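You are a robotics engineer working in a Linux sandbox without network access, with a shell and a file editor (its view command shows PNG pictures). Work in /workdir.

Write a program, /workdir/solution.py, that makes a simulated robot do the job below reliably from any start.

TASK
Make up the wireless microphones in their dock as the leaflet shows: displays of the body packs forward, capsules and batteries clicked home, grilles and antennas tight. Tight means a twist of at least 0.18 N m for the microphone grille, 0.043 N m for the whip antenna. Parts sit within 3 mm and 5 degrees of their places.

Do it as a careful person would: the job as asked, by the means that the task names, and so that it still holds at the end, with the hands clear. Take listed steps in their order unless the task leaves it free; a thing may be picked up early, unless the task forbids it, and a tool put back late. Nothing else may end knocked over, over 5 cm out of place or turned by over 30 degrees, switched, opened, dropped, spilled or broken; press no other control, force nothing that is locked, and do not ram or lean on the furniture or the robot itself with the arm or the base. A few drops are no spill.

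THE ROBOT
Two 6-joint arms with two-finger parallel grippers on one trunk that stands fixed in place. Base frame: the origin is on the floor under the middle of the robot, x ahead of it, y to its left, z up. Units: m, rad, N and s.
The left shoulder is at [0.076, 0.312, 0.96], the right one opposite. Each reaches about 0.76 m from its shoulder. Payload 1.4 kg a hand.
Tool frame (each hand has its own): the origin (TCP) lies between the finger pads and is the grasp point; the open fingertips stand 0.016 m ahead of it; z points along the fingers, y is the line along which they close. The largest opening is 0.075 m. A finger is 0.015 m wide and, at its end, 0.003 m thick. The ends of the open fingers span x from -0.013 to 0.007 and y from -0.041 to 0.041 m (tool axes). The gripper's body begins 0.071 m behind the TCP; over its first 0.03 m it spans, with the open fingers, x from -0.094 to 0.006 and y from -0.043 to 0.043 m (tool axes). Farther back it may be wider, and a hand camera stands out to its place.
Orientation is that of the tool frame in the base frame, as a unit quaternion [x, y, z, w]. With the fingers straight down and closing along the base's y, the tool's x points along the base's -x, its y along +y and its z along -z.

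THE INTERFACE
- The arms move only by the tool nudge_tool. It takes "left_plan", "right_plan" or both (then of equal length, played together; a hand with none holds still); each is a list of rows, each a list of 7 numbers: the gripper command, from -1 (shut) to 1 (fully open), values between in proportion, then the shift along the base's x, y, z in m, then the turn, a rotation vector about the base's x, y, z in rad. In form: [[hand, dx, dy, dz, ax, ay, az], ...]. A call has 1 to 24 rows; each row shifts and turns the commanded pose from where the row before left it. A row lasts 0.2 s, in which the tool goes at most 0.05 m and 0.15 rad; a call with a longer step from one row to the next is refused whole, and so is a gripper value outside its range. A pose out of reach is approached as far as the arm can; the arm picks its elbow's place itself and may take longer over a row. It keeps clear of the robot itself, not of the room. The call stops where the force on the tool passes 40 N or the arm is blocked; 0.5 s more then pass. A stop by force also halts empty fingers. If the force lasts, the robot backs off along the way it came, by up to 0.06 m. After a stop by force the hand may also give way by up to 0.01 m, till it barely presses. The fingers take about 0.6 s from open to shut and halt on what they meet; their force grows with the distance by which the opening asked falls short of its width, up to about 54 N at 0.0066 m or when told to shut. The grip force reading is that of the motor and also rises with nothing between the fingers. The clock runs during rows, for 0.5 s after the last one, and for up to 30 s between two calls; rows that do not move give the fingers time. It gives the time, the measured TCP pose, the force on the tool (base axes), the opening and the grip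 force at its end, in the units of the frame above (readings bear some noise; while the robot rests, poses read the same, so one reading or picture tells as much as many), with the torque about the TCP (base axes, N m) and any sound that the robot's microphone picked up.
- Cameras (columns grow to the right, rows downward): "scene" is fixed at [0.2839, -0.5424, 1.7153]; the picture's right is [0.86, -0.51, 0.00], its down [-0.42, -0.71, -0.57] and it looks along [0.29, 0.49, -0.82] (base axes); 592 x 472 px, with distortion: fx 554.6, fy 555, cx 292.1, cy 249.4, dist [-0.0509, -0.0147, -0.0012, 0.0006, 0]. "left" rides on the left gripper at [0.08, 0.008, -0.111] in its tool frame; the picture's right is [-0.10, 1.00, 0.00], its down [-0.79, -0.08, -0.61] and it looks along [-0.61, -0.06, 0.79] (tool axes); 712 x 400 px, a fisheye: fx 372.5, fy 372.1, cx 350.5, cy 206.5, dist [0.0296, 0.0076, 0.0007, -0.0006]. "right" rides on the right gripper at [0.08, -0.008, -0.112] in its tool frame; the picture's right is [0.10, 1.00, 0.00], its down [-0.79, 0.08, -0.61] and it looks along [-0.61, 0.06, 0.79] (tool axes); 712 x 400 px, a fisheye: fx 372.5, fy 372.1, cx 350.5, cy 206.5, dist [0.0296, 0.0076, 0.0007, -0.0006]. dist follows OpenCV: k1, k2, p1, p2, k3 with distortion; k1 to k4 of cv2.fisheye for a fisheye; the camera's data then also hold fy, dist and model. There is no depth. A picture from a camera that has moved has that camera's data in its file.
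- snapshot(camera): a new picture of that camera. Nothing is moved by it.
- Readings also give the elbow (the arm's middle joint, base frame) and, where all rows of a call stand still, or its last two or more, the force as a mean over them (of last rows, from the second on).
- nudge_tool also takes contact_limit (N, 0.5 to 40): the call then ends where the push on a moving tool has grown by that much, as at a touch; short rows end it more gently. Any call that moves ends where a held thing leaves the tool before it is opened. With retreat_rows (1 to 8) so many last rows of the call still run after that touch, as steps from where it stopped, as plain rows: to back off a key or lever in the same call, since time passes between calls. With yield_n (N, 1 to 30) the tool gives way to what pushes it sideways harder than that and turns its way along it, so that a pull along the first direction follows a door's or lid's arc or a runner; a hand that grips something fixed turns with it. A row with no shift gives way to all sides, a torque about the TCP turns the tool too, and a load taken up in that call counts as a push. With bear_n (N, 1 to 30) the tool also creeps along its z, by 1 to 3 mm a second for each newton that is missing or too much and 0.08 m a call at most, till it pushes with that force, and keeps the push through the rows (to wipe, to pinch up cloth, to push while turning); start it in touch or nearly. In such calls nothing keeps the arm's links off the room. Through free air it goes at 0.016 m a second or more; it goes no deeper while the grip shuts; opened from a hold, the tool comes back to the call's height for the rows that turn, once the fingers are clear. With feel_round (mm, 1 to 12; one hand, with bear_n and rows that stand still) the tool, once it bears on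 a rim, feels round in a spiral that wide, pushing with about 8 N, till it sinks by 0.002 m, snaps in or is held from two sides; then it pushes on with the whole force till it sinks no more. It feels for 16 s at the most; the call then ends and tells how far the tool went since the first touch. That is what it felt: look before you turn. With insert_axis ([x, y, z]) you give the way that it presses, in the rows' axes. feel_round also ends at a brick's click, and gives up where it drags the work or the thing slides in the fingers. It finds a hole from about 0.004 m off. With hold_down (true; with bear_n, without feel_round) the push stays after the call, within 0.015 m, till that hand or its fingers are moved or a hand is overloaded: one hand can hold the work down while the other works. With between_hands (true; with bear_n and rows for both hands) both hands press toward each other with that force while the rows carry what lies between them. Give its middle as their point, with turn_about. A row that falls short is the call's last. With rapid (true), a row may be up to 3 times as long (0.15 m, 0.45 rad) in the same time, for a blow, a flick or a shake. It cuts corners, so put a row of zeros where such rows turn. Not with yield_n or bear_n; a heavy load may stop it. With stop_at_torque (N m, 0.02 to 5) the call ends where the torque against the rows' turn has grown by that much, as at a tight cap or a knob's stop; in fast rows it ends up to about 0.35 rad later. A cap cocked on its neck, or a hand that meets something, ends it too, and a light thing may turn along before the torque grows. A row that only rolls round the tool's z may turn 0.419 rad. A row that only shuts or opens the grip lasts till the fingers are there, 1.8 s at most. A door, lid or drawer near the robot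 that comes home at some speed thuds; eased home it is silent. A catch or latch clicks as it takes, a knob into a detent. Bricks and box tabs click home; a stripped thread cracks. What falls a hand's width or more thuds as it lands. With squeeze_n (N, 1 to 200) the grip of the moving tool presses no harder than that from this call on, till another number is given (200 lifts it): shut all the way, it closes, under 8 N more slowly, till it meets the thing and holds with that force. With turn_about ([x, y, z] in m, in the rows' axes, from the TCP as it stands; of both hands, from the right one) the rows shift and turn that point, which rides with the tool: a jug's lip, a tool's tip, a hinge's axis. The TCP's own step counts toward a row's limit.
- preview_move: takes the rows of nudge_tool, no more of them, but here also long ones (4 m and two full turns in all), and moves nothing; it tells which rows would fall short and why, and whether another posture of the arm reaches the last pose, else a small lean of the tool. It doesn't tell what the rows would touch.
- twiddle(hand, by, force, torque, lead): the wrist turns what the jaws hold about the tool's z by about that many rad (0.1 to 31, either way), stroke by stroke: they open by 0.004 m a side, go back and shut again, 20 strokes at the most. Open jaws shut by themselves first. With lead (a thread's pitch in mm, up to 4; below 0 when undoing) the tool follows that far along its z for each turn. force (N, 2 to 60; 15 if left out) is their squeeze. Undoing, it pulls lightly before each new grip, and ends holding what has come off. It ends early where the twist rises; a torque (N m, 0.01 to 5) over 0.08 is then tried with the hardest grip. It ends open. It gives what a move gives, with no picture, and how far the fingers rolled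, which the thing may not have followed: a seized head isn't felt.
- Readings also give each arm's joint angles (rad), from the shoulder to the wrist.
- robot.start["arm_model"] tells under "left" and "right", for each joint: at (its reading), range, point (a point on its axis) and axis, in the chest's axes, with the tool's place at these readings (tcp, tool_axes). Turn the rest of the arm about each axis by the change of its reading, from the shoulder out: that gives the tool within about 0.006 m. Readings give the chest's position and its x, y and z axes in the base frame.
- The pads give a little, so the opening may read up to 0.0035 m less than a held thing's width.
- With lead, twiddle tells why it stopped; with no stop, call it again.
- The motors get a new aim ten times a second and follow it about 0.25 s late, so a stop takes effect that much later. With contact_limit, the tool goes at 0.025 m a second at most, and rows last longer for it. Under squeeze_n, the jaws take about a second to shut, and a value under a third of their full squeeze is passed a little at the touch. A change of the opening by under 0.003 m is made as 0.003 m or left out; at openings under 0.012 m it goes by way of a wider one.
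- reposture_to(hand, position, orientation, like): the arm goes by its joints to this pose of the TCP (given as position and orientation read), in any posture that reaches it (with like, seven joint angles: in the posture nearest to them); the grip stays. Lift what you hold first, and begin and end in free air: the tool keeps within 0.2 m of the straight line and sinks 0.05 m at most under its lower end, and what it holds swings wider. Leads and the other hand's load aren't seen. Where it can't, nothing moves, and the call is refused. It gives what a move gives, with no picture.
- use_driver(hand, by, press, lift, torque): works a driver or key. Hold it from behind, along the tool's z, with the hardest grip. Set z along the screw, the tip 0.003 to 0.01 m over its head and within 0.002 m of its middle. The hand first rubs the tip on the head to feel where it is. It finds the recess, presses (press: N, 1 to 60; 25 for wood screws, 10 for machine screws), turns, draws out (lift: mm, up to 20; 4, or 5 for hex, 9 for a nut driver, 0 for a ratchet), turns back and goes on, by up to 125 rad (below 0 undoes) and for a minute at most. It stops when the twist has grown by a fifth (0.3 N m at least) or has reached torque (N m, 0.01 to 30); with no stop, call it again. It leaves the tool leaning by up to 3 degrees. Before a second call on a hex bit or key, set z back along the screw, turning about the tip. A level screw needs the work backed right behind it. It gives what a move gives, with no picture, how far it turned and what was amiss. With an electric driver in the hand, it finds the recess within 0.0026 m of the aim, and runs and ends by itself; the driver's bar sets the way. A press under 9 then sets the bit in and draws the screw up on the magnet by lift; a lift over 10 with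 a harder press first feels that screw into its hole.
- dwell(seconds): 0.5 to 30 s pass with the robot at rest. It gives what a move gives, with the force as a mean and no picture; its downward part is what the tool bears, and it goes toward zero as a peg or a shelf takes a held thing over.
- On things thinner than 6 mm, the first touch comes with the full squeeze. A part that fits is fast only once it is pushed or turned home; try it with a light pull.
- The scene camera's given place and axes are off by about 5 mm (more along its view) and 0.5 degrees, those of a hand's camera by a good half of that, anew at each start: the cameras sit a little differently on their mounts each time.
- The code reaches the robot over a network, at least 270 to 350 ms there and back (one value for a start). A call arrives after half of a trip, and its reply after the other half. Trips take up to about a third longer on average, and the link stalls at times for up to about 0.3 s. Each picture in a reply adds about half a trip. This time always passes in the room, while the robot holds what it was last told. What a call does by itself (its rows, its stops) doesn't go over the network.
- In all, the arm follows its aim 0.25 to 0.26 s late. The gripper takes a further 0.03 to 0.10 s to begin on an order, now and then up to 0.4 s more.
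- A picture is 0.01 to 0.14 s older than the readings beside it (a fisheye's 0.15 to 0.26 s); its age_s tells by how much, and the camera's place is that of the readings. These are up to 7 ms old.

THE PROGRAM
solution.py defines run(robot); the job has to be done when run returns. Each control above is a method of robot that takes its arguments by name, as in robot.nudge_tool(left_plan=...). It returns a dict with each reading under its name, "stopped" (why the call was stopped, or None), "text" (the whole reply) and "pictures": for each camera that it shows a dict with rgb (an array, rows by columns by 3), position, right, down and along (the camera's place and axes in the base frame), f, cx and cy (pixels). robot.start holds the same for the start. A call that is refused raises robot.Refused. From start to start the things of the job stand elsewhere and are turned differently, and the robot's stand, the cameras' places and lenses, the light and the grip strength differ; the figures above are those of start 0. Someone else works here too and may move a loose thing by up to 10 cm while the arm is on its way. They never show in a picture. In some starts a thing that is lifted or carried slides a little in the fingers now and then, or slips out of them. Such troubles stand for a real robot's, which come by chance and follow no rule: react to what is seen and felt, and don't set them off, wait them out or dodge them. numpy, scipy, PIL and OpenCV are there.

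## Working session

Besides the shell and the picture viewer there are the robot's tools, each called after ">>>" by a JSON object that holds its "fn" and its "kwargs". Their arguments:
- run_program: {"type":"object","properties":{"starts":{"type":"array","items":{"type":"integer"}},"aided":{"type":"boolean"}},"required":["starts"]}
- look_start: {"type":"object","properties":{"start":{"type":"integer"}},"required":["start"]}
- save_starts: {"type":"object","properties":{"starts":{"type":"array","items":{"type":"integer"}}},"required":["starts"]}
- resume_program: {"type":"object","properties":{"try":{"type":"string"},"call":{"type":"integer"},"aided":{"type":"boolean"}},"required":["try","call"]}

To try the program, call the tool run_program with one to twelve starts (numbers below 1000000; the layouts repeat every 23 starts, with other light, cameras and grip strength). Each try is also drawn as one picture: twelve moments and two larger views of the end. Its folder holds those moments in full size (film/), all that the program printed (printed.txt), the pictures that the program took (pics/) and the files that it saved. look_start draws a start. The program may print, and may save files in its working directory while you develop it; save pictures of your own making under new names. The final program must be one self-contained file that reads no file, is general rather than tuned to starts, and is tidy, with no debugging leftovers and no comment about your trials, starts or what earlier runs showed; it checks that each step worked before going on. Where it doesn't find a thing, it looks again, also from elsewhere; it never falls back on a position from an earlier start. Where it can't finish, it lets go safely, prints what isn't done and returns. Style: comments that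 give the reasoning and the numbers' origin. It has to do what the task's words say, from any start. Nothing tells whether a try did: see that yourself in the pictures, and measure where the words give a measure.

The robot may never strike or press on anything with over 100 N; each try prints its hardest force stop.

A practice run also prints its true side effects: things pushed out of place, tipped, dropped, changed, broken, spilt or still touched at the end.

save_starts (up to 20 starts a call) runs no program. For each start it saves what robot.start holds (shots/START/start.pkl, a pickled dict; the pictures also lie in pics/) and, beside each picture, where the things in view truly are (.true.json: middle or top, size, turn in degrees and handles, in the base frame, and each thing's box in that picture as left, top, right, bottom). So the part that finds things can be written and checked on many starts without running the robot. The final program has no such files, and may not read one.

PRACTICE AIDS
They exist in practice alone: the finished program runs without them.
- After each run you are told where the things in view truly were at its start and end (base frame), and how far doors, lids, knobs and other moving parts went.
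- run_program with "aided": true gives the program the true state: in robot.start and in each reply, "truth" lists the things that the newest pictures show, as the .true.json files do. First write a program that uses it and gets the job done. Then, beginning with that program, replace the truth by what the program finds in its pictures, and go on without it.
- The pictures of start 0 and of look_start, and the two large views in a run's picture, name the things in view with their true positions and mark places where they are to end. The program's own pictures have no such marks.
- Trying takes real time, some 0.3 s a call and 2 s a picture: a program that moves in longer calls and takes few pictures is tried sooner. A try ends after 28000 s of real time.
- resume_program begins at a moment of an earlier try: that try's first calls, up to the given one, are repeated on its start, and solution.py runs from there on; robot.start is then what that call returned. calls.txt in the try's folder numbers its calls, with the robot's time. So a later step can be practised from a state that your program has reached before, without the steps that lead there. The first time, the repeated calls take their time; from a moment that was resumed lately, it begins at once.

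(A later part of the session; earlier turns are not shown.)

```bash
cd /workdir && cat src/a_geometry.py src/b_shapes.py
```

```text
from functools import cache, cached_property
from itertools import islice, product

import cv2
import numpy as np
from scipy.spatial import ConvexHull
from scipy.spatial.transform import Rotation

# ----------------------------------------------------------------------------
# Poses: 4 x 4 matrices, or stacks of them
# ----------------------------------------------------------------------------
MM = 0.001
DEG = np.pi / 180
UP = np.array([0.0, 0.0, 1.0])


def shift(*xyz):
    p = np.asarray(xyz[0], float) if len(xyz) == 1 else np.stack(np.broadcast_arrays(*xyz), -1)
    T = np.zeros(p.shape[:-1] + (4, 4)) + np.eye(4)
    T[..., :3, 3] = p
    return T


def turn(axis, angle):
    angle = np.asarray(angle, float)
    i, j = (axis + 1) % 3, (axis + 2) % 3
    T = np.zeros(angle.shape + (4, 4)) + np.eye(4)
    T[..., i, i] = T[..., j, j] = np.cos(angle)
    T[..., j, i] = np.sin(angle)
    T[..., i, j] = -np.sin(angle)
    return T


def rot_x(angle):
    return turn(0, angle)


def rot_y(angle):
    return turn(1, angle)


def rot_z(angle):
    return turn(2, angle)


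def pose(R, p):
    T = shift(p)
    T[..., :3, :3] = R
    return T


def inverse(T):
    R = np.swapaxes(T[..., :3, :3], -1, -2)
    return pose(R, -(R @ T[..., :3, 3:])[..., 0])


def place(T, points):
    return np.asarray(points, float) @ np.swapaxes(T[..., :3, :3], -1, -2) + (
        T[..., None, :3, 3] if T.ndim > 2 else T[:3, 3])


def unit(v):
    v = np.asarray(v, float)
    return v / (np.linalg.norm(v, axis=-1, keepdims=True) + 1e-12)


def small_move(d):
    """The pose of a shift d[:3] and a rotation vector d[3:]."""
    return pose(Rotation.from_rotvec(d[3:]).as_matrix(), d[:3])


def gap(A, B):
    """Shift and rotation vector, in base axes, that lead from pose B to pose A."""
    return np.r_[A[:3, 3] - B[:3, 3], Rotation.from_matrix(A[:3, :3] @ B[:3, :3].T).as_rotvec()]


def moved(T, d):
    """T after a shift and a turn about its own origin, both in base axes."""
    return pose(Rotation.from_rotvec(d[3:]).as_matrix() @ T[:3, :3], T[:3, 3] + d[:3])


def wrap(angle):
    return (angle + np.pi) % (2 * np.pi) - np.pi


def angle_between(a, b):
    return np.arccos(np.clip(np.sum(unit(a) * unit(b), -1), -1, 1))


# ----------------------------------------------------------------------------
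# The arm. The numbers are those of robot.start["arm_model"]: a turntable,
# three parallel joints (shoulder, elbow, pitch), a sideways joint and a roll.
# ----------------------------------------------------------------------------
BASE = {'left': np.array([0.06, 0.3, 0.96]), 'right': np.array([0.06, -0.3, 0.96])}
SHOULDER_OUT, UPPER_ARM, FOREARM, WRIST_LINK = 0.02, 0.264, 0.2522, 0.0738
ELBOW_BEND = 0.2402
TCP_FROM_WRIST = np.array([0.044, 0.0, 0.1665])
JOINT_LOW = np.array([-2.5, -1.536, ELBOW_BEND, -1.536, -1.536, -2.059])
JOINT_HIGH = np.array([2.5, 2.059, 3.054, 1.536, 1.536, 2.059])
DOWN = np.diag([-1.0, 1.0, -1.0, 1.0])


def joints_for(side, T):
    """Joint angles for tool poses. Out of reach, the elbow reads below its range."""
    R = T[..., :3, :3]
    w = T[..., :3, 3] - R @ TCP_FROM_WRIST - BASE[side]
    heading = np.arctan2(w[..., 1], w[..., 0])
    R = rot_z(-heading)[..., :3, :3] @ R
    sideways = np.arcsin(np.clip(R[..., 1, 2], -1, 1))
    pitch = np.arctan2(R[..., 0, 2], R[..., 2, 2]) % (2 * np.pi)
    roll = np.arctan2(R[..., 1, 0], R[..., 1, 1])
    r = np.hypot(w[..., 0], w[..., 1]) - SHOULDER_OUT - WRIST_LINK * np.sin(pitch)
    z = w[..., 2] - WRIST_LINK * np.cos(pitch)
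    cos = (r * r + z * z - UPPER_ARM ** 2 - FOREARM ** 2) / (2 * UPPER_ARM * FOREARM)
    bend = np.arccos(np.clip(cos, -1, 1))
    shoulder = np.arctan2(r, z) - np.arctan2(FOREARM * np.sin(bend), UPPER_ARM + FOREARM * np.cos(bend))
    elbow = bend + ELBOW_BEND - np.maximum(cos - 1, 0)
    return np.stack([heading, shoulder, elbow, pitch - shoulder - elbow, sideways, roll], -1)


def arm_frames(side, q):
    """Frames at the shoulder, elbow, pitch joint, wrist centre and TCP."""
    q = np.moveaxis(np.asarray(q, float), -1, 0)
    shoulder = shift(BASE[side]) @ rot_z(q[0]) @ shift(SHOULDER_OUT, 0, 0) @ rot_y(q[1])
    elbow = shoulder @ shift(0, 0, UPPER_ARM) @ rot_y(q[2] - ELBOW_BEND)
    pitch = elbow @ shift(0, 0, FOREARM) @ rot_y(q[3] + ELBOW_BEND)
    wrist = pitch @ shift(0, 0, WRIST_LINK) @ rot_x(-q[4])
    return shoulder, elbow, pitch, wrist, wrist @ rot_z(q[5]) @ shift(TCP_FROM_WRIST)


def tool_at(side, q):
    return arm_frames(side, q)[-1]


def jacobian(side, q):
    """Shift and turn of the tool, in base axes, for each joint."""
    shoulder, elbow, pitch, wrist, tool = arm_frames(side, q)
    axes = np.array([UP, shoulder[:3, 1], elbow[:3, 1], pitch[:3, 1], -wrist[:3, 0], wrist[:3, 2]])
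    points = np.array([BASE[side]] + [f[:3, 3] for f in (shoulder, elbow, pitch, wrist, wrist)])
    return np.vstack([np.cross(axes, tool[:3, 3] - points).T, axes.T])


def joint_room(q):
    """How far the nearest joint is from the end of its range."""
    return np.minimum(q - JOINT_LOW, JOINT_HIGH - q).min(-1)


def leaning(heading, tilt):
    """The tool with level jaws, tilted from straight down toward that heading."""
    return rot_z(heading) @ rot_y(-np.asarray(tilt)) @ DOWN


# ----------------------------------------------------------------------------
# Shapes: convex solids, given in mm, that serve both to predict what a camera
# sees and to keep the hands clear of things
# ----------------------------------------------------------------------------
class Solid:
    """A convex solid. `trust` weighs its edges in a fit; a `flat` one is only a print on another.

    Only on large pale things do the `creases` between two faces show well enough to be used.
    """

    def __init__(self, corners, colour, rounding=(0, 0), trust=1.0, flat=False, creases=False, tapered=False):
        corners = np.asarray(corners, float) * MM
        hull = ConvexHull(corners)
        face, planes = np.full(len(hull.equations), -1), []
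        for i, plane in enumerate(hull.equations):
            if face[i] < 0:
                face[(hull.equations[:, :3] @ plane[:3] > 1 - 1e-7) & (face < 0)] = len(planes)
                planes.append(plane)
        planes = np.array(planes)
        self.normals, self.offsets = planes[:, :3], -planes[:, 3]
        edges = np.array([(*np.delete(hull.simplices[i], k), face[i], face[j])
                          for i in range(len(face)) for k, j in enumerate(hull.neighbors[i])
                          if face[i] < face[j]])
        self.ends, self.faces = corners[edges[:, :2]], edges[:, 2:]
        self.sharp = np.prod(self.normals[self.faces], 1).sum(1) < 0.5
        self.corners, self.triangles = corners, corners[hull.simplices]
        self.centre = (corners.max(0) + corners.min(0)) / 2
        self.half = corners.max(0) - self.centre
        self.radius = np.linalg.norm(corners - self.centre, axis=1).max()
        self.rounding, self.tapered = np.array(rounding) * MM, tapered
        self.colour, self.trust, self.flat, self.creases = np.array(colour, float), trust, flat, creases

    def hits(self, origin, rays):
        """Which rays meet the solid, how far off, and on which face."""
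        to_centre = self.centre - origin
        along = rays @ to_centre
        near = np.nonzero((to_centre @ to_centre - along ** 2 < self.radius ** 2) & (along > -self.radius))[0]
        slope = rays[near] @ self.normals.T
        slope[np.abs(slope) < 1e-12] = 1e-12
        reach = (self.offsets - self.normals @ origin) / slope
        entry = np.where(slope < 0, reach, -np.inf)
        face = entry.argmax(1)
        first = entry[np.arange(len(near)), face]
        met = (first > 0) & (first < np.where(slope > 0, reach, np.inf).min(1))
        return near[met], first[met], face[met]

    def outline(self, eye):
        a, b = (self.normals @ eye > self.offsets)[self.faces].T
        return self.ends[(a != b) | (a & b & self.sharp & self.creases)]

    def distance(self, points):
        """Signed distance to the solid's bounding box, rounded in plan and all over; if `tapered`, to its faces too."""
        in_plan, all_over = self.rounding
        d = np.abs(points - self.centre) - self.half + all_over
        x, y = d[..., 0] + in_plan, d[..., 1] + in_plan
        r = np.hypot(np.maximum(x, 0), np.maximum(y, 0)) + np.minimum(np.maximum(x, y), 0) - in_plan
        z = d[..., 2]
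        boxed = np.hypot(np.maximum(r, 0), np.maximum(z, 0)) + np.minimum(np.maximum(r, z), 0) - all_over
        return np.maximum(boxed, (points @ self.normals.T - self.offsets).max(-1)) if self.tapered else boxed


def loop(half_x, half_y, corner, z, at=(0, 0), steps=6):
    a = (np.arange(4 * steps) + 0.5) * np.pi / (2 * steps)
    r = corner / np.sqrt(np.cos(np.pi / (4 * steps)))  # the polygon straddles the true arc
    return np.c_[at[0] + np.sign(np.cos(a)) * (half_x - corner) + r * np.cos(a),
                 at[1] + np.sign(np.sin(a)) * (half_y - corner) + r * np.sin(a), np.full(4 * steps, z)]


def lathe(profile, colour, at=(0, 0), **options):
    options.setdefault('rounding', (max(r for r, _ in profile), 0))
    return Solid(np.vstack([loop(r, r, r, z, at) for r, z in profile]), colour, **options)


def tube(radius, z0, z1, colour, **options):
    return lathe([(radius, z0), (radius, z1)], colour, **options)


def block(half_x, half_y, corner, z0, z1, colour, **options):
    corners = [loop(half_x, half_y, corner, z, steps=3) for z in (z0, z1)]
    return Solid(np.vstack(corners), colour, (corner, 0), **options)


def brick(xs, ys, zs, colour, **options):
    return Solid([(x, y, z) for x in xs for y in ys for z in zs], colour, **options)


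def spot(radius, z, colour, **options):
    return tube(radius, z - 0.05, z + 0.05, colour, flat=True, **options)


def patch(xs, ys, z, colour, **options):
    return brick(xs, ys, (z - 0.05, z + 0.05), colour, flat=True, **options)


def skin(solids, spacing):
    """Points spread over the solids; `spacing` gives their distance at each place."""
    rng = np.random.default_rng(0)
    triangles = np.vstack([s.triangles for s in solids if not s.flat])
    area = np.linalg.norm(np.cross(triangles[:, 1] - triangles[:, 0], triangles[:, 2] - triangles[:, 0]), axis=1)
    picked = triangles[rng.choice(len(area), 3000, p=area / area.sum())]
    edges = np.vstack([s.ends[s.sharp] for s in solids if not s.flat])
    along = np.linspace(0.1, 0.9, 9)[:, None, None]
    pool = np.vstack([triangles.reshape(-1, 3), (edges[:, 0] * along + edges[:, 1] * (1 - along)).reshape(-1, 3),
                      np.einsum('nk,nkd->nd', rng.dirichlet(np.ones(3), len(picked)), picked)])
    points = []
    while len(pool):
        points.append(pool[0])
        pool = pool[np.linalg.norm(pool - pool[0], axis=1) > spacing(pool[0])]
    return np.array(points)


class Shape:
    def __init__(self, name, solids):
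        self.name, self.solids = name, solids
        low = np.min([s.centre - s.half for s in solids], 0)
        high = np.max([s.centre + s.half for s in solids], 0)
        self.centre, self.size = (low + high) / 2, high - low
        self.radius = max(np.linalg.norm(s.centre - self.centre) + s.radius for s in solids)
        self.skin = skin(solids, lambda p: max(6 * MM, self.radius / 8))

    def distance(self, points):
        return np.min([s.distance(points) for s in self.solids if not s.flat], 0)


# Sizes and colours are measured from close pictures of the parts. Each part's frame has its origin in
# the middle of its foot and z up its length, as it stands when assembled.
TABLE_Z = 0.742
TABLE_COLOUR = np.array([105.0, 155.0, 120.0])
GOLD, HOLE = (175, 135, 35), (30, 30, 32)
SOCKETS, POCKETS, DOCK_TOP = ((-122, 8), (-46, 8)), ((30, 8), (112, 8)), 46

# The label strip lies along the dock's -y side; its coloured squares tell the channels apart. The lit
# walls of the holes blur their rims, so these count for little.
DOCK = Shape('dock', [block(161.8, 49.6, 10, 0, DOCK_TOP, (165, 170, 182), creases=True),
                      patch((-152, 152), (-45.3, -21.5), DOCK_TOP, (58, 58, 64))]
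             + [spot(16, DOCK_TOP, HOLE, at=at, trust=0.2) for at in SOCKETS]
             + [patch((x - 33.5, x + 33.5), (y - 12.5, y + 16.4), DOCK_TOP, HOLE, trust=0.2) for x, y in POCKETS]
             + [patch((x + 9.2, x + 21.5), (-40.5, -26.3), DOCK_TOP + 0.1, colour)
                for x, colour in ((-122, (215, 65, 60)), (-46, (65, 115, 220)), (112, (210, 195, 165)))])
HOLDER = Shape('holder', [block(84.3, 28.2, 4, 0, 15.7, (225, 223, 220), creases=True)]
               + [patch((x - 8, x + 8), (-19, 19), 15.7, (130, 130, 125), trust=0.5) for x in (18, 62)])
HANDLE = Shape('handle', [lathe([(14.3, 0), (14.9, 0.6), (17.1, 135)], (55, 55, 62)),
                          lathe([(12.5, 135), (12.5, 154), (11, 156)], (150, 155, 160)), tube(4.6, 156, 163, GOLD)])
RED_RING = Shape('red ring', [tube(17.7, 0, 11.8, (200, 45, 35)), spot(13.5, 11.8, (90, 70, 55), trust=0.5)])
BLUE_RING = Shape('blue ring', [tube(17.7, 0, 11.8, (45, 100, 210)), spot(13.5, 11.8, (45, 80, 110), trust=0.5)])
CAPSULE = Shape('capsule', [lathe([(9.6, 0), (10.3, 0.7), (10.3, 7.8)], (45, 45, 48)),
                            lathe([(10.2, 7.8), (10.2, 24.3), (8.9, 26)], GOLD), spot(8.4, 26, (140, 150, 135), trust=0.5)])
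GRILLE = Shape('grille', [lathe([(17.5, 13), (20.6, 17), (23, 23), (23.6, 31), (23.1, 39), (21, 46), (15.3, 52), (4, 56)],
                                (50, 50, 56), rounding=(7, 16)), tube(17.3, 0, 13, (85, 115, 95), trust=0.3)])
ANTENNA = Shape('antenna', [lathe([(6.55, 8), (6.55, 35), (2.7, 44)], (15, 15, 15), tapered=True), tube(2, 44, 84, (15, 15, 15)),
                            tube(2.8, 84, 90, (15, 15, 15)), tube(6.4, 0, 8, (140, 155, 148), trust=0.4)])
BATTERY = Shape('battery', [block(18.1, 7.1, 2, 0, 48.4, (225, 222, 218)), block(18.1, 7.1, 2, 48.4, 61.6, (240, 85, 45))])


def body_pack(name, colour):
    """The display is on the -y face and the belt clip on the +y face."""
    return Shape(name, [block(32, 11.9, 4.3, 0, 81.1, colour), tube(2.8, 81.1, 88.3, GOLD, at=(22, 0)),
                        patch((-27, 9.4), (-7.2, 7.2), 81.1, np.multiply(colour, 0.4)),
                        brick((-21.3, 21.3), (-12, -11.9), (56.7, 74.2), (125, 150, 115), flat=True),
                        brick((-11.1, 11.1), (11.9, 15.7), (2, 68), (105, 115, 110), trust=0.5)])


BLACK_PACK, BEIGE_PACK = body_pack('black pack', (42, 42, 42)), body_pack('beige pack', (205, 170, 120))

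# The gripper, in the tool frame. A finger's y counts from its pad.
HAND_COLOUR = (38, 38, 38)


def finger(sign):
    def section(z, back, inner, outer):
        return [(x, sign * y, z) for x in (6.5, back) for y in (inner, outer)]
    tip, kink = section(16.5, -3.5, 0, 2.5), section(-8, -22.5, 1, 8)
    root = section(-49, -54, 4.4, 25) + section(-60, -62, 4.8, 25)
    return Shape('finger', [Solid(tip + kink, HAND_COLOUR), Solid(kink + root, HAND_COLOUR, trust=0),
                            brick((-94, 5 if sign > 0 else -45), (-sign * 5, sign * 25), (-72, -60), HAND_COLOUR, trust=0)])


FINGERS = [finger(-1), finger(1)]
PALM = Shape('palm', [brick((-94, 6), (-45, 45), (-101, -72), HAND_COLOUR, trust=0)])
FINGER_SKINS = [skin(f.solids, lambda p: 4 * MM + 0.14 * np.linalg.norm(p)) for f in FINGERS]
PALM_SKIN = skin(PALM.solids, lambda p: 18 * MM)


def lying(height_mm, rise=0.0, spin=0.0):
    """A part on its side with its top along x and its axis so high at its foot."""
    return shift(0, 0, height_mm * MM) @ rot_y(np.pi / 2 - rise) @ rot_z(spin)


# How each part may safely be put down. The handle's taper lifts its top a little.
UPRIGHT = np.eye(4)
RESTS = {HANDLE: [lying(15, 2 / 135)], CAPSULE: [lying(10), UPRIGHT], ANTENNA: [lying(6.4)],
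         BATTERY: [lying(7, 0, np.pi / 2)]}


def resting(shape, rest, xy, heading):
    """The pose of a part that rests in this way with its middle over a point of the table."""
    middle, xy = place(rest, shape.centre), np.asarray(xy)
    return shift(xy[..., 0], xy[..., 1], TABLE_Z) @ rot_z(heading) @ shift(-middle[0], -middle[1], 0) @ rest
```

```bash
cd /workdir && cat src/c_vision.py src/c_vision2.py
```

```text
# ----------------------------------------------------------------------------
# Cameras
# ----------------------------------------------------------------------------
def camera_pose(picture):
    u, _, vt = np.linalg.svd(np.column_stack([picture['right'], picture['down'], picture['along']]))
    return pose(u @ vt, picture['position'])


class View:
    """A picture with its lens and the pose from which it was taken."""

    def __init__(self, picture, T):
        self.T, self.rgb = T, picture['rgb']
        self.focal = np.array([picture['f'], picture['fy']])
        self.middle = np.array([picture['cx'], picture['cy']])
        self.dist, self.fisheye = np.asarray(picture['dist'], float), picture['model'] == 'fisheye'
        self.size = np.array(self.rgb.shape[1::-1])

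    @cached_property
    def smooth(self):
        return cv2.GaussianBlur(self.rgb.astype(np.float32), (0, 0), 0.7)

    @property
    def eye(self):
        return self.T[:3, 3]

    def stretch(self, angle):
        k, a2 = self.dist, np.minimum(angle ** 2, 2.5)
        return 1 + a2 * (k[0] + a2 * (k[1] + a2 * (k[2] + a2 * k[3])))

    def project(self, points):
        c = (np.asarray(points, float) - self.eye) @ self.T[:3, :3]
        if self.fisheye:
            r = np.hypot(c[..., 0], c[..., 1]) + 1e-12
            angle = np.arctan2(r, c[..., 2])
            return c[..., :2] * (angle * self.stretch(angle) / r)[..., None] * self.focal + self.middle
        k1, k2, p1, p2, k3 = self.dist
        a, b = np.moveaxis(c[..., :2] / np.maximum(c[..., 2:], 1e-3), -1, 0)
        r2 = np.minimum(a * a + b * b, 1.0)
        k = 1 + r2 * (k1 + r2 * (k2 + r2 * k3))
        return np.stack([a * k + 2 * p1 * a * b + p2 * (r2 + 2 * a * a),
                         b * k + p1 * (r2 + 2 * b * b) + 2 * p2 * a * b], -1) * self.focal + self.middle

    def rays(self, pixels):
        xy = (np.asarray(pixels, float).reshape(-1, 2) - self.middle) / self.focal
        if self.fisheye:
            bent = angle = np.linalg.norm(xy, axis=1) + 1e-12
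            for _ in range(5):
                angle = bent / self.stretch(angle)
            c = np.c_[xy * (np.sin(angle) / bent)[:, None], np.cos(angle)]
        else:
            xy = cv2.undistortPoints(xy[:, None], np.eye(3), self.dist)[:, 0]
            c = unit(np.c_[xy, np.ones(len(xy))])
        return c @ self.T[:3, :3].T

    def on_level(self, pixels, z):
        rays = self.rays(pixels)
        return self.eye + rays * ((z - self.eye[2]) / np.minimum(rays[:, 2], -1e-3))[:, None]

    def shows(self, pixels, border=4):
        return ((pixels > border) & (pixels < self.size - 1 - border)).all(-1)

    def colours(self, pixels):
        """Colours at a 2-d array of pixel positions."""
        return cv2.remap(self.smooth, pixels.astype(np.float32), None, cv2.INTER_LINEAR,
                         borderMode=cv2.BORDER_REPLICATE)


def render(view, bodies, pixels, shaded=True):
    """Depth, colour and owner at these pixels for a list of (shape, pose). An unknown colour is nan."""
    rays, eye = view.rays(pixels), view.eye
    depth, owner = np.full(len(rays), np.inf), np.full(len(rays), -1)
    on_table = rays[:, 2] * 1.0 < TABLE_Z - eye[2]
    colour = np.where(on_table[:, None], TABLE_COLOUR, np.nan)
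    for index, (shape, T) in enumerate(bodies):
        R = T[:3, :3]
        to_centre = R @ shape.centre + T[:3, 3] - eye
        along = rays @ to_centre
        near = np.nonzero((to_centre @ to_centre - along ** 2 < shape.radius ** 2) & (along > -shape.radius))[0]
        if not len(near):
            continue
        local_eye, local_rays = (eye - T[:3, 3]) @ R, rays[near] @ R
        for solid in shape.solids:
            met, reach, face = solid.hits(local_eye, local_rays)
            front = reach < depth[near[met]]
            met = near[met[front]]
            depth[met], owner[met] = reach[front], index
            # The light comes from above, so upright faces are darker than level ones.
            colour[met] = solid.colour * (0.66 + 0.34 * solid.normals[face[front]] @ R[2])[:, None] ** shaded
    return depth, colour, owner


class Edges:
    """Points on the visible edges of some of the bodies, with the change of colour expected across each."""

    def __init__(self, view, bodies, wanted, spacing):
        ends, owner, trust = [np.zeros((0, 2, 3))], [], []
        for index in wanted:
            shape, T = bodies[index]
            eye = (view.eye - T[:3, 3]) @ T[:3, :3]
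            for solid in shape.solids:
                if solid.trust:
                    ends.append(place(T, solid.outline(eye)))
                    owner += [index] * len(ends[-1])
                    trust += [solid.trust] * len(ends[-1])
        ends, owner, trust = np.vstack(ends), np.array(owner, int), np.array(trust)
        length = np.linalg.norm(np.diff(view.project(ends), axis=1)[:, 0], axis=1) / spacing
        count = np.clip(np.floor(length + np.arange(len(length)) * 0.618 % 1), 0, 80).astype(int)
        edge = np.repeat(np.arange(len(count)), count)
        part = (np.arange(len(edge)) - np.repeat(np.cumsum(count) - count, count) + 0.5) / count[edge]
        points = ends[edge, 0] + (ends[edge, 1] - ends[edge, 0]) * part[:, None]
        inside = view.shows(view.project(points))
        points, edge = points[inside], edge[inside]
        pixels, owner = view.project(points), owner[edge]
        along = unit(view.project(points + 1e-4 * unit(ends[edge, 1] - ends[edge, 0])) - pixels)
        normals = np.c_[-along[:, 1], along[:, 0]]
        beside = pixels + np.array([1.2, -1.2, 3, -3])[:, None, None] * normals
        depth, colour, seen = (a.reshape(4, len(points), *a.shape[1:]) for a in render(view, bodies, beside))
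        own = np.linalg.norm(points - view.eye, axis=1)
        hidden = ((depth < own - 2 * MM) & (seen != owner)).any(0) | (depth[:2].max(0) < own - 3 * MM)
        change = colour[0] - colour[1]
        unknown = np.isnan(change[:, 0])
        change = np.nan_to_num(change)
        contrast = np.linalg.norm(change, axis=1)
        # An edge within a body that has another close by is easily mistaken for that one.
        crowded = (seen[:2] == owner).all(0) & ~(np.linalg.norm(colour[2:] - colour[:2], axis=2) < 20).all(0)
        keep = ~hidden & ~crowded & ((contrast > 22) | unknown) & (seen[:2] == owner).any(0)
        self.weight = (trust[edge] * np.where(unknown, 0.4, np.minimum(contrast / 70, 1)))[keep]
        self.owner, self.normals, self.change = owner[keep], normals[keep], unit(change)[keep]
        self.local = points[keep]
        for index in np.unique(self.owner):
            self.local[self.owner == index] = place(inverse(bodies[index][1]), self.local[self.owner == index])

    def points(self, bodies):
        T = np.array([T for _, T in bodies])[self.owner]
        return np.einsum('nij,nj->ni', T[:, :3, :3], self.local) + T[:, :3, 3]

    def rates(self, view, points):
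        """Pixels that each edge moves across itself for a twist (shift at the origin, turn) of its body."""
        step = view.project(points + 1e-5 * np.eye(3)[:, None]) - view.project(points)
        slope = np.einsum('knd,nd->nk', step, self.normals) / 1e-5
        return np.c_[slope, np.cross(points, slope)]

    def search(self, view, pixels, reach):
        """The three best steps of the expected colour across each edge: offsets in pixels, and strengths up to 1."""
        at = np.arange(-np.ceil(reach.max()) - 1.5, np.ceil(reach.max()) + 1.6, 0.5)
        profile = view.colours(pixels[:, None] + at[:, None] * self.normals[:, None])
        slope = profile[:, 2:] - profile[:, :-2]
        size = np.linalg.norm(slope, axis=2)
        agreeing = np.maximum(np.einsum('nsk,nk->ns', slope, self.change), 0) ** 2 / (size + 1e-6)
        score = np.where(self.change.any(1)[:, None], agreeing, size)
        a, b, c = score[:, :-2], score[:, 1:-1], score[:, 2:]
        peak = (b > a) & (b >= c) & (b > 4) & (np.abs(at[2:-2]) <= reach[:, None])
        offset = at[2:-2] + peak * 0.25 * (a - c) / np.minimum(a - 2 * b + c, -1e-6)
        best = np.argsort(-b * peak, axis=1)[:, :3]
        return np.take_along_axis(offset, best, 1), np.minimum(np.take_along_axis(b * peak, best, 1) / 25, 1)


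# ----------------------------------------------------------------------------
# The estimate: one Kalman filter over a tree of frames. Its states are the
# errors of both arms and cameras and the pose of each thing in its parent, so
# a picture of a part in the hand and of its seat sharpens their difference.
# ----------------------------------------------------------------------------
def adjoint(R, origin):
    """Twist (shift at the base's origin, turn) for a shift and turn in axes R about a point."""
    A = np.zeros((6, 6))
    A[:3, :3] = A[3:, 3:] = R
    A[:3, 3:] = np.cross(origin, R.T).T
    return A


class Estimate:
    def __init__(self):
        self.x, self.cov = np.zeros(0), np.zeros((0, 0))

    def add(self, spread, mean=0.0):
        slot = slice(len(self.x), len(self.x) + len(spread))
        self.x, self.cov = np.pad(self.x, (0, len(spread))), np.pad(self.cov, (0, len(spread)))
        self.reset(slot, spread, mean)
        return slot

    def reset(self, slot, spread, mean=0.0):
        self.cov[slot], self.cov[:, slot], self.x[slot] = 0, 0, mean
        self.loosen(slot, spread)

    def loosen(self, slot, spread):
        self.cov[slot, slot] += np.diag(np.square(spread)) if np.ndim(spread) == 1 else spread @ spread.T

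    def fade(self, slot, keep, spread):
        """Let a passing error die away and a new one of that spread take its place."""
        self.x[slot] *= keep
        self.cov[slot] *= keep
        self.cov[:, slot] *= keep
        self.loosen(slot, np.asarray(spread) * np.sqrt(1 - keep ** 2))

    def observe(self, H, value, noise):
        gain = np.linalg.solve(H @ self.cov @ H.T + np.diag(np.square(noise)), H @ self.cov).T
        self.x = self.x + gain @ (value - H @ self.x)
        self.cov = self.cov - gain @ H @ self.cov


def spread_of(shift_mm, turn_deg):
    return np.r_[np.broadcast_to(shift_mm, 3) * MM, np.broadcast_to(turn_deg, 3) * DEG]


class Frame:
    """A pose in a parent frame (None: the room). Its error is counted in the parent's axes."""

    def __init__(self, estimate, parent, local, spread, shape=None):
        self.estimate, self.shape = estimate, shape
        self.slot = estimate.add(spread)
        self.put(parent, local, spread)

    def put(self, parent, local, spread, pivot=None):
        self.parent, self.origin = parent, local
        self.estimate.reset(self.slot, np.zeros(6))
        self.loosen(spread, pivot)

    def hang_on(self, parent, spread):
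        """Change the parent and stay in place."""
        self.put(parent, inverse(parent.T) @ self.T if parent else self.T, spread)

    def loosen(self, spread, pivot=None):
        """Add doubt. Its turns go about `pivot` (in the parent's frame), else about the shape's middle."""
        if pivot is None:
            pivot = place(self.local, self.shape.centre if self.shape else np.zeros(3))
        self.estimate.loosen(self.slot, adjoint(np.eye(3), pivot - self.local[:3, 3]) * spread)

    @property
    def local(self):
        return moved(self.origin, self.estimate.x[self.slot])

    @property
    def T(self):
        return self.parent.T @ self.local if self.parent else self.local

    def rates(self):
        """The frame's twist for each state of the estimate."""
        above = self.parent.T if self.parent else np.eye(4)
        A = self.parent.rates() if self.parent else np.zeros((6, len(self.estimate.x)))
        A[:, self.slot] = adjoint(above[:3, :3], (above @ self.local)[:3, 3])
        return A


def fit_edges(view, camera, frames, screens, slack):
    """Move the estimate till the frames' edges lie on the picture's.

    `screens` are further (shape, pose) that only hide things. `slack` is the spread of what a single
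    picture may get wrong about a body, since shading and shapes are never modelled exactly. Gives the
    new covariance and, for each frame, the length of edge in view and the share of it that was found.
    """
    estimate, count = camera.estimate, len(frames)
    start, cov, own = estimate.x.copy(), estimate.cov, np.zeros((count, 6))

    def posed():
        view.T = camera.T
        return [(f.shape, moved(f.T, own[i])) for i, f in enumerate(frames)] + screens

    bodies = posed()
    seeing = camera.rates()
    A = np.vstack([f.rates() - seeing for f in frames])
    about = np.array([adjoint(np.eye(3), T[:3, 3]) for _, T in bodies[:count]])
    prior = A @ cov @ A.T
    blocks = [slice(6 * i, 6 * i + 6) for i in range(count)]
    for i, b in enumerate(blocks):
        middle = adjoint(np.eye(3), place(bodies[i][1], frames[i].shape.centre))
        prior[b, b] += middle @ np.diag(slack ** 2) @ middle.T
    twist, reach, edges, travel = np.zeros(6 * count), None, None, np.inf
    for final in (False,) * 6 + (True,):
        if travel > 1.5:
            edges, travel = Edges(view, bodies, range(count), 3.0), 0.0
        if not len(edges.owner):
            estimate.x = start
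            return cov, np.zeros(count), np.zeros(count)
        points = edges.points(bodies)
        J, pixels = edges.rates(view, points), view.project(points)
        mine = [edges.owner == i for i in range(count)]
        if reach is None:
            doubt = [np.sqrt(np.max(np.sum(J[m] @ prior[b, b] * J[m], 1), initial=0)) for m, b in zip(mine, blocks)]
            reach = np.clip(3 * np.array(doubt), 3.0, 36.0)
        offset, strength = edges.search(view, pixels, reach[edges.owner])
        offset += np.sum(J * twist.reshape(-1, 6)[edges.owner], 1)[:, None]
        before = twist
        # Each edge is drawn softly to its candidates; the softness shrinks as the pose settles.
        for softness in np.geomspace(0.6, 0.2, 6):
            scale = np.maximum(softness * reach, 0.6)[edges.owner, None]
            miss = offset - np.sum(J * twist.reshape(-1, 6)[edges.owner], 1)[:, None]
            share = strength * np.exp(-0.5 * (miss / scale) ** 2)
            share *= edges.weight[:, None] / (share.sum(1, keepdims=True) + 0.1) / (2 * scale) ** 2
            H, pull = np.zeros_like(prior), np.zeros(len(twist))
            for m, b in zip(mine, blocks):
                H[b, b], pull[b] = J[m].T @ (J[m] * share[m].sum(1)[:, None]), J[m].T @ (share * offset)[m].sum(1)
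            gain = np.linalg.inv(np.eye(len(twist)) + H @ prior)
            twist = prior @ gain @ pull
        estimate.x = start + cov @ A.T @ gain @ pull
        own = np.linalg.solve(about, (twist - A @ (estimate.x - start)).reshape(-1, 6, 1))[..., 0]
        bodies = posed()
        step = np.abs(np.sum(J * (twist - before).reshape(-1, 6)[edges.owner], 1)).max()
        travel += step
        if final or (reach.max() <= 3.0 and step < 0.5):
            break
        reach = np.maximum(reach * 0.55, 3.0)
    found = ((np.abs(miss) < 1.2) & (strength > 0.2)).any(1)
    length = np.array([edges.weight[m].sum() for m in mine])
    agreed = np.array([edges.weight[m & found].sum() for m in mine]) / np.maximum(length, 1e-9)
    lever = A @ cov
    cov = cov - lever.T @ gain @ H @ lever
    return (cov + cov.T) / 2, length, agreed


# ----------------------------------------------------------------------------
# Finding things by colour and shape. A pose is rated by how much better the
# thing's colours explain the pixels it would cover than what is known so far.
# ----------------------------------------------------------------------------
UNEXPLAINED = 7.0  # the misfit granted to a pixel that is like nothing known


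def tint(rgb):
    """Two hues and a brightness, on log scales: a shadow changes only the last."""
    c = np.log(np.asarray(rgb, np.float32) + 10)
    return np.stack([c[..., 0] - c[..., 1], c[..., 2] - c[..., 1], c.mean(-1)], -1)


def misfit(tints, expected):
    """The squared distance of seen from expected tints. Shade darkens a lot; gloss and blur wash strong hues out."""
    d = tints - expected
    spread = 0.08 + 0.17 * np.hypot(expected[..., 0], expected[..., 1])
    darker, lighter = np.maximum(-d[..., 2] - 0.55, 0), np.maximum(d[..., 2] - 0.45, 0)
    return (d[..., 0] ** 2 + d[..., 1] ** 2) / spread ** 2 + ((darker + lighter) / 0.2) ** 2


def table_misfit(tints):
    d = tints - tint(TABLE_COLOUR)
    return (d[..., 0] ** 2 + d[..., 1] ** 2) / 0.11 ** 2 + (np.maximum(np.abs(d[..., 2] + 0.35) - 0.7, 0) / 0.2) ** 2


def white_balance(view):
    """Gains that give the table its usual colour, or None if too little of it shows."""
    pixels = view.smooth[::4, ::4].reshape(-1, 3)
    hue = tint(pixels)
    green = pixels[(hue[:, 0] < -0.13) & (hue[:, 1] < -0.06) & (pixels[:, 1] > 60)]
    if len(green) < 0.04 * len(pixels):
        return None
    return TABLE_COLOUR / np.median(green[green[:, 1] >= np.median(green[:, 1])], 0)


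@cache
def swatches(shape):
    """Points spread evenly over a shape's outside, with their normals (as long as the area each stands for) and tints."""
    rng, solids = np.random.default_rng(0), [s for s in shape.solids if not s.flat]
    triangles = np.vstack([s.triangles for s in solids])
    owner = np.concatenate([[k] * len(s.triangles) for k, s in enumerate(solids)])
    normals = np.cross(triangles[:, 1] - triangles[:, 0], triangles[:, 2] - triangles[:, 0]) / 2
    normals *= np.sign(np.sum(normals * (triangles.mean(1) - [solids[k].corners.mean(0) for k in owner]), 1))[:, None]
    area = np.linalg.norm(normals, axis=1)
    picked = rng.choice(len(area), 4000, p=area / area.sum())
    points = np.einsum('nk,nkd->nd', rng.dirichlet(np.ones(3), len(picked)), triangles[picked])
    normals, colours = unit(normals[picked]), np.array([s.colour for s in solids])[owner[picked]]
    outside = np.ones(len(points), bool)
    for solid in shape.solids:
        depth = ((points + (not solid.flat) * 0.1 * MM * normals) @ solid.normals.T - solid.offsets).max(1)
        if solid.flat:
            colours[depth < 0.2 * MM] = solid.colour
        else:
            outside &= depth > 0
    points, normals, colours = points[outside], normals[outside], colours[outside]
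    # Each next point is the one farthest from all before, so any leading share of them is spread evenly.
    order, apart = [0], np.full(len(points), np.inf)
    while len(order) < 400:
        apart = np.minimum(apart, np.linalg.norm(np.c_[points, 0.003 * normals] - np.r_[points[order[-1]], 0.003 * normals[order[-1]]], axis=1))
        order.append(apart.argmax())
    return points[order], normals[order] * area.sum() * outside.mean(), tint(colours[order])


class Canvas:
    """A picture together with the best account of each pixel so far: how far off it is and how badly it fits."""

    def __init__(self, view, gains):
        self.view, self.tints = view, tint(view.smooth * gains)
        self.table = table_misfit(self.tints)
        self.misfit, self.depth = np.minimum(self.table, UNEXPLAINED), np.full(self.table.shape, np.inf)
        self.pixels = np.stack(np.meshgrid(*map(np.arange, view.size)), -1).reshape(-1, 2)

    @cached_property
    def rays(self):
        return self.view.rays(self.pixels)

    def under(self, pixels):
        """Row and column for each position, and whether it lies in the picture."""
        column, row = np.moveaxis(np.clip(np.rint(pixels), 0, self.view.size - 1).astype(int), -1, 0)
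        return (row, column), self.view.shows(pixels, 1)

    def covered(self, shape, T):
        """The pixels that a body would cover, with its depth and colour there."""
        to_centre = place(T, shape.centre) - self.view.eye
        along = self.rays @ to_centre
        near = np.nonzero((to_centre @ to_centre - along ** 2 < shape.radius ** 2) & (along > -shape.radius))[0]
        depth, colour, _ = render(self.view, [(shape, T)], self.pixels[near], shaded=False)
        front = depth < self.depth.flat[near]
        return near[front], depth[front], colour[front]

    def paint(self, shape, T):
        at, depth, colour = self.covered(shape, T)
        self.depth.flat[at] = depth
        # What is printed on a known thing, or lies in its shade, is no evidence for another.
        self.misfit.flat[at] = np.minimum(misfit(self.tints.reshape(-1, 3)[at], tint(colour)), UNEXPLAINED)

    def blank(self, mask):
        self.depth[mask.reshape(self.depth.shape)] = 0

    def blank_balls(self, centres, radii):
        for to_centre, radius in zip(centres - self.view.eye, radii):
            along = self.rays @ to_centre
            self.blank((to_centre @ to_centre - along ** 2 < radius ** 2) & (along > 0))

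    def gain(self, at, expected):
        return np.clip((self.misfit[at] - misfit(self.tints[at], expected)) / 4, -1.2, 1)

    def rate(self, shape, poses, count):
        """For each pose: the evidence in pixels, that per pixel in view, and the share of the thing in view."""
        points, normals, tints = (a[:count] for a in swatches(shape))
        points, normals = place(poses, points), normals @ poses[:, :3, :3].swapaxes(1, 2) / count
        sight = self.view.eye - points
        distance = np.linalg.norm(sight, axis=-1)
        area = np.maximum(np.sum(normals * sight, -1), 0) * self.view.focal.prod() / distance ** 3
        at, inside = self.under(self.view.project(points))
        shown = area * (inside & (distance < self.depth[at]))
        evidence = np.sum(shown * self.gain(at, tints), 1)
        return evidence, evidence / (shown.sum(1) + 1e-6), shown.sum(1) / (area.sum(1) + 1e-6)

    def search(self, shape, rest, allowed, rng):
        """The best pose of a thing that rests in this way, as (evidence, match, share in view, pose), or None.

        Random poses are put where pixels have the thing's colours; the best of them breed, ever more finely.
        """
        coarse = (slice(None, None, 2),) * 2
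        hues, shares = np.unique(swatches(shape)[2], axis=0, return_counts=True)
        hopeful = np.any([self.gain(coarse, hue) > 0.5 for hue in hues[shares > 0.15 * shares.sum()]], 0)
        rows, columns = np.nonzero(hopeful & (self.depth[coarse] > 0))
        xy = self.view.on_level(2 * np.c_[columns, rows], TABLE_Z + place(rest, shape.centre)[2])[:, :2]
        xy = xy[allowed(xy)]
        if not len(xy):
            return None
        # One seed for each cell of the table, so that small patches get as many tries as large ones.
        xy = xy[np.unique(np.rint(xy / (0.15 * shape.radius)), axis=0, return_index=True)[1]]
        tries = np.c_[xy[rng.integers(len(xy), size=2500)], rng.uniform(0, 2 * np.pi, 2500)]
        step = np.array([0.2 * shape.radius, 0.2 * shape.radius, 0.3])
        for count, keep, brood in ((60, 60, 15), (100, 30, 15), (200, 10, 20), (400, 4, 30), (400, 2, 40), (400, 1, 0)):
            poses = resting(shape, rest, tries[:, :2], tries[:, 2])
            evidence, match, shown = self.rate(shape, poses, count)
            best = np.argsort(-evidence)[:keep]
            young = np.repeat(tries[best], brood, 0)
            young += step * rng.normal(size=young.shape)
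            young[:, 2] += np.pi * (rng.random(len(young)) < 0.15)
            tries, step = np.vstack([tries[best], young]), 0.55 * step
        return evidence[best[0]], match[best[0]], shown[best[0]], poses[best[0]]
```

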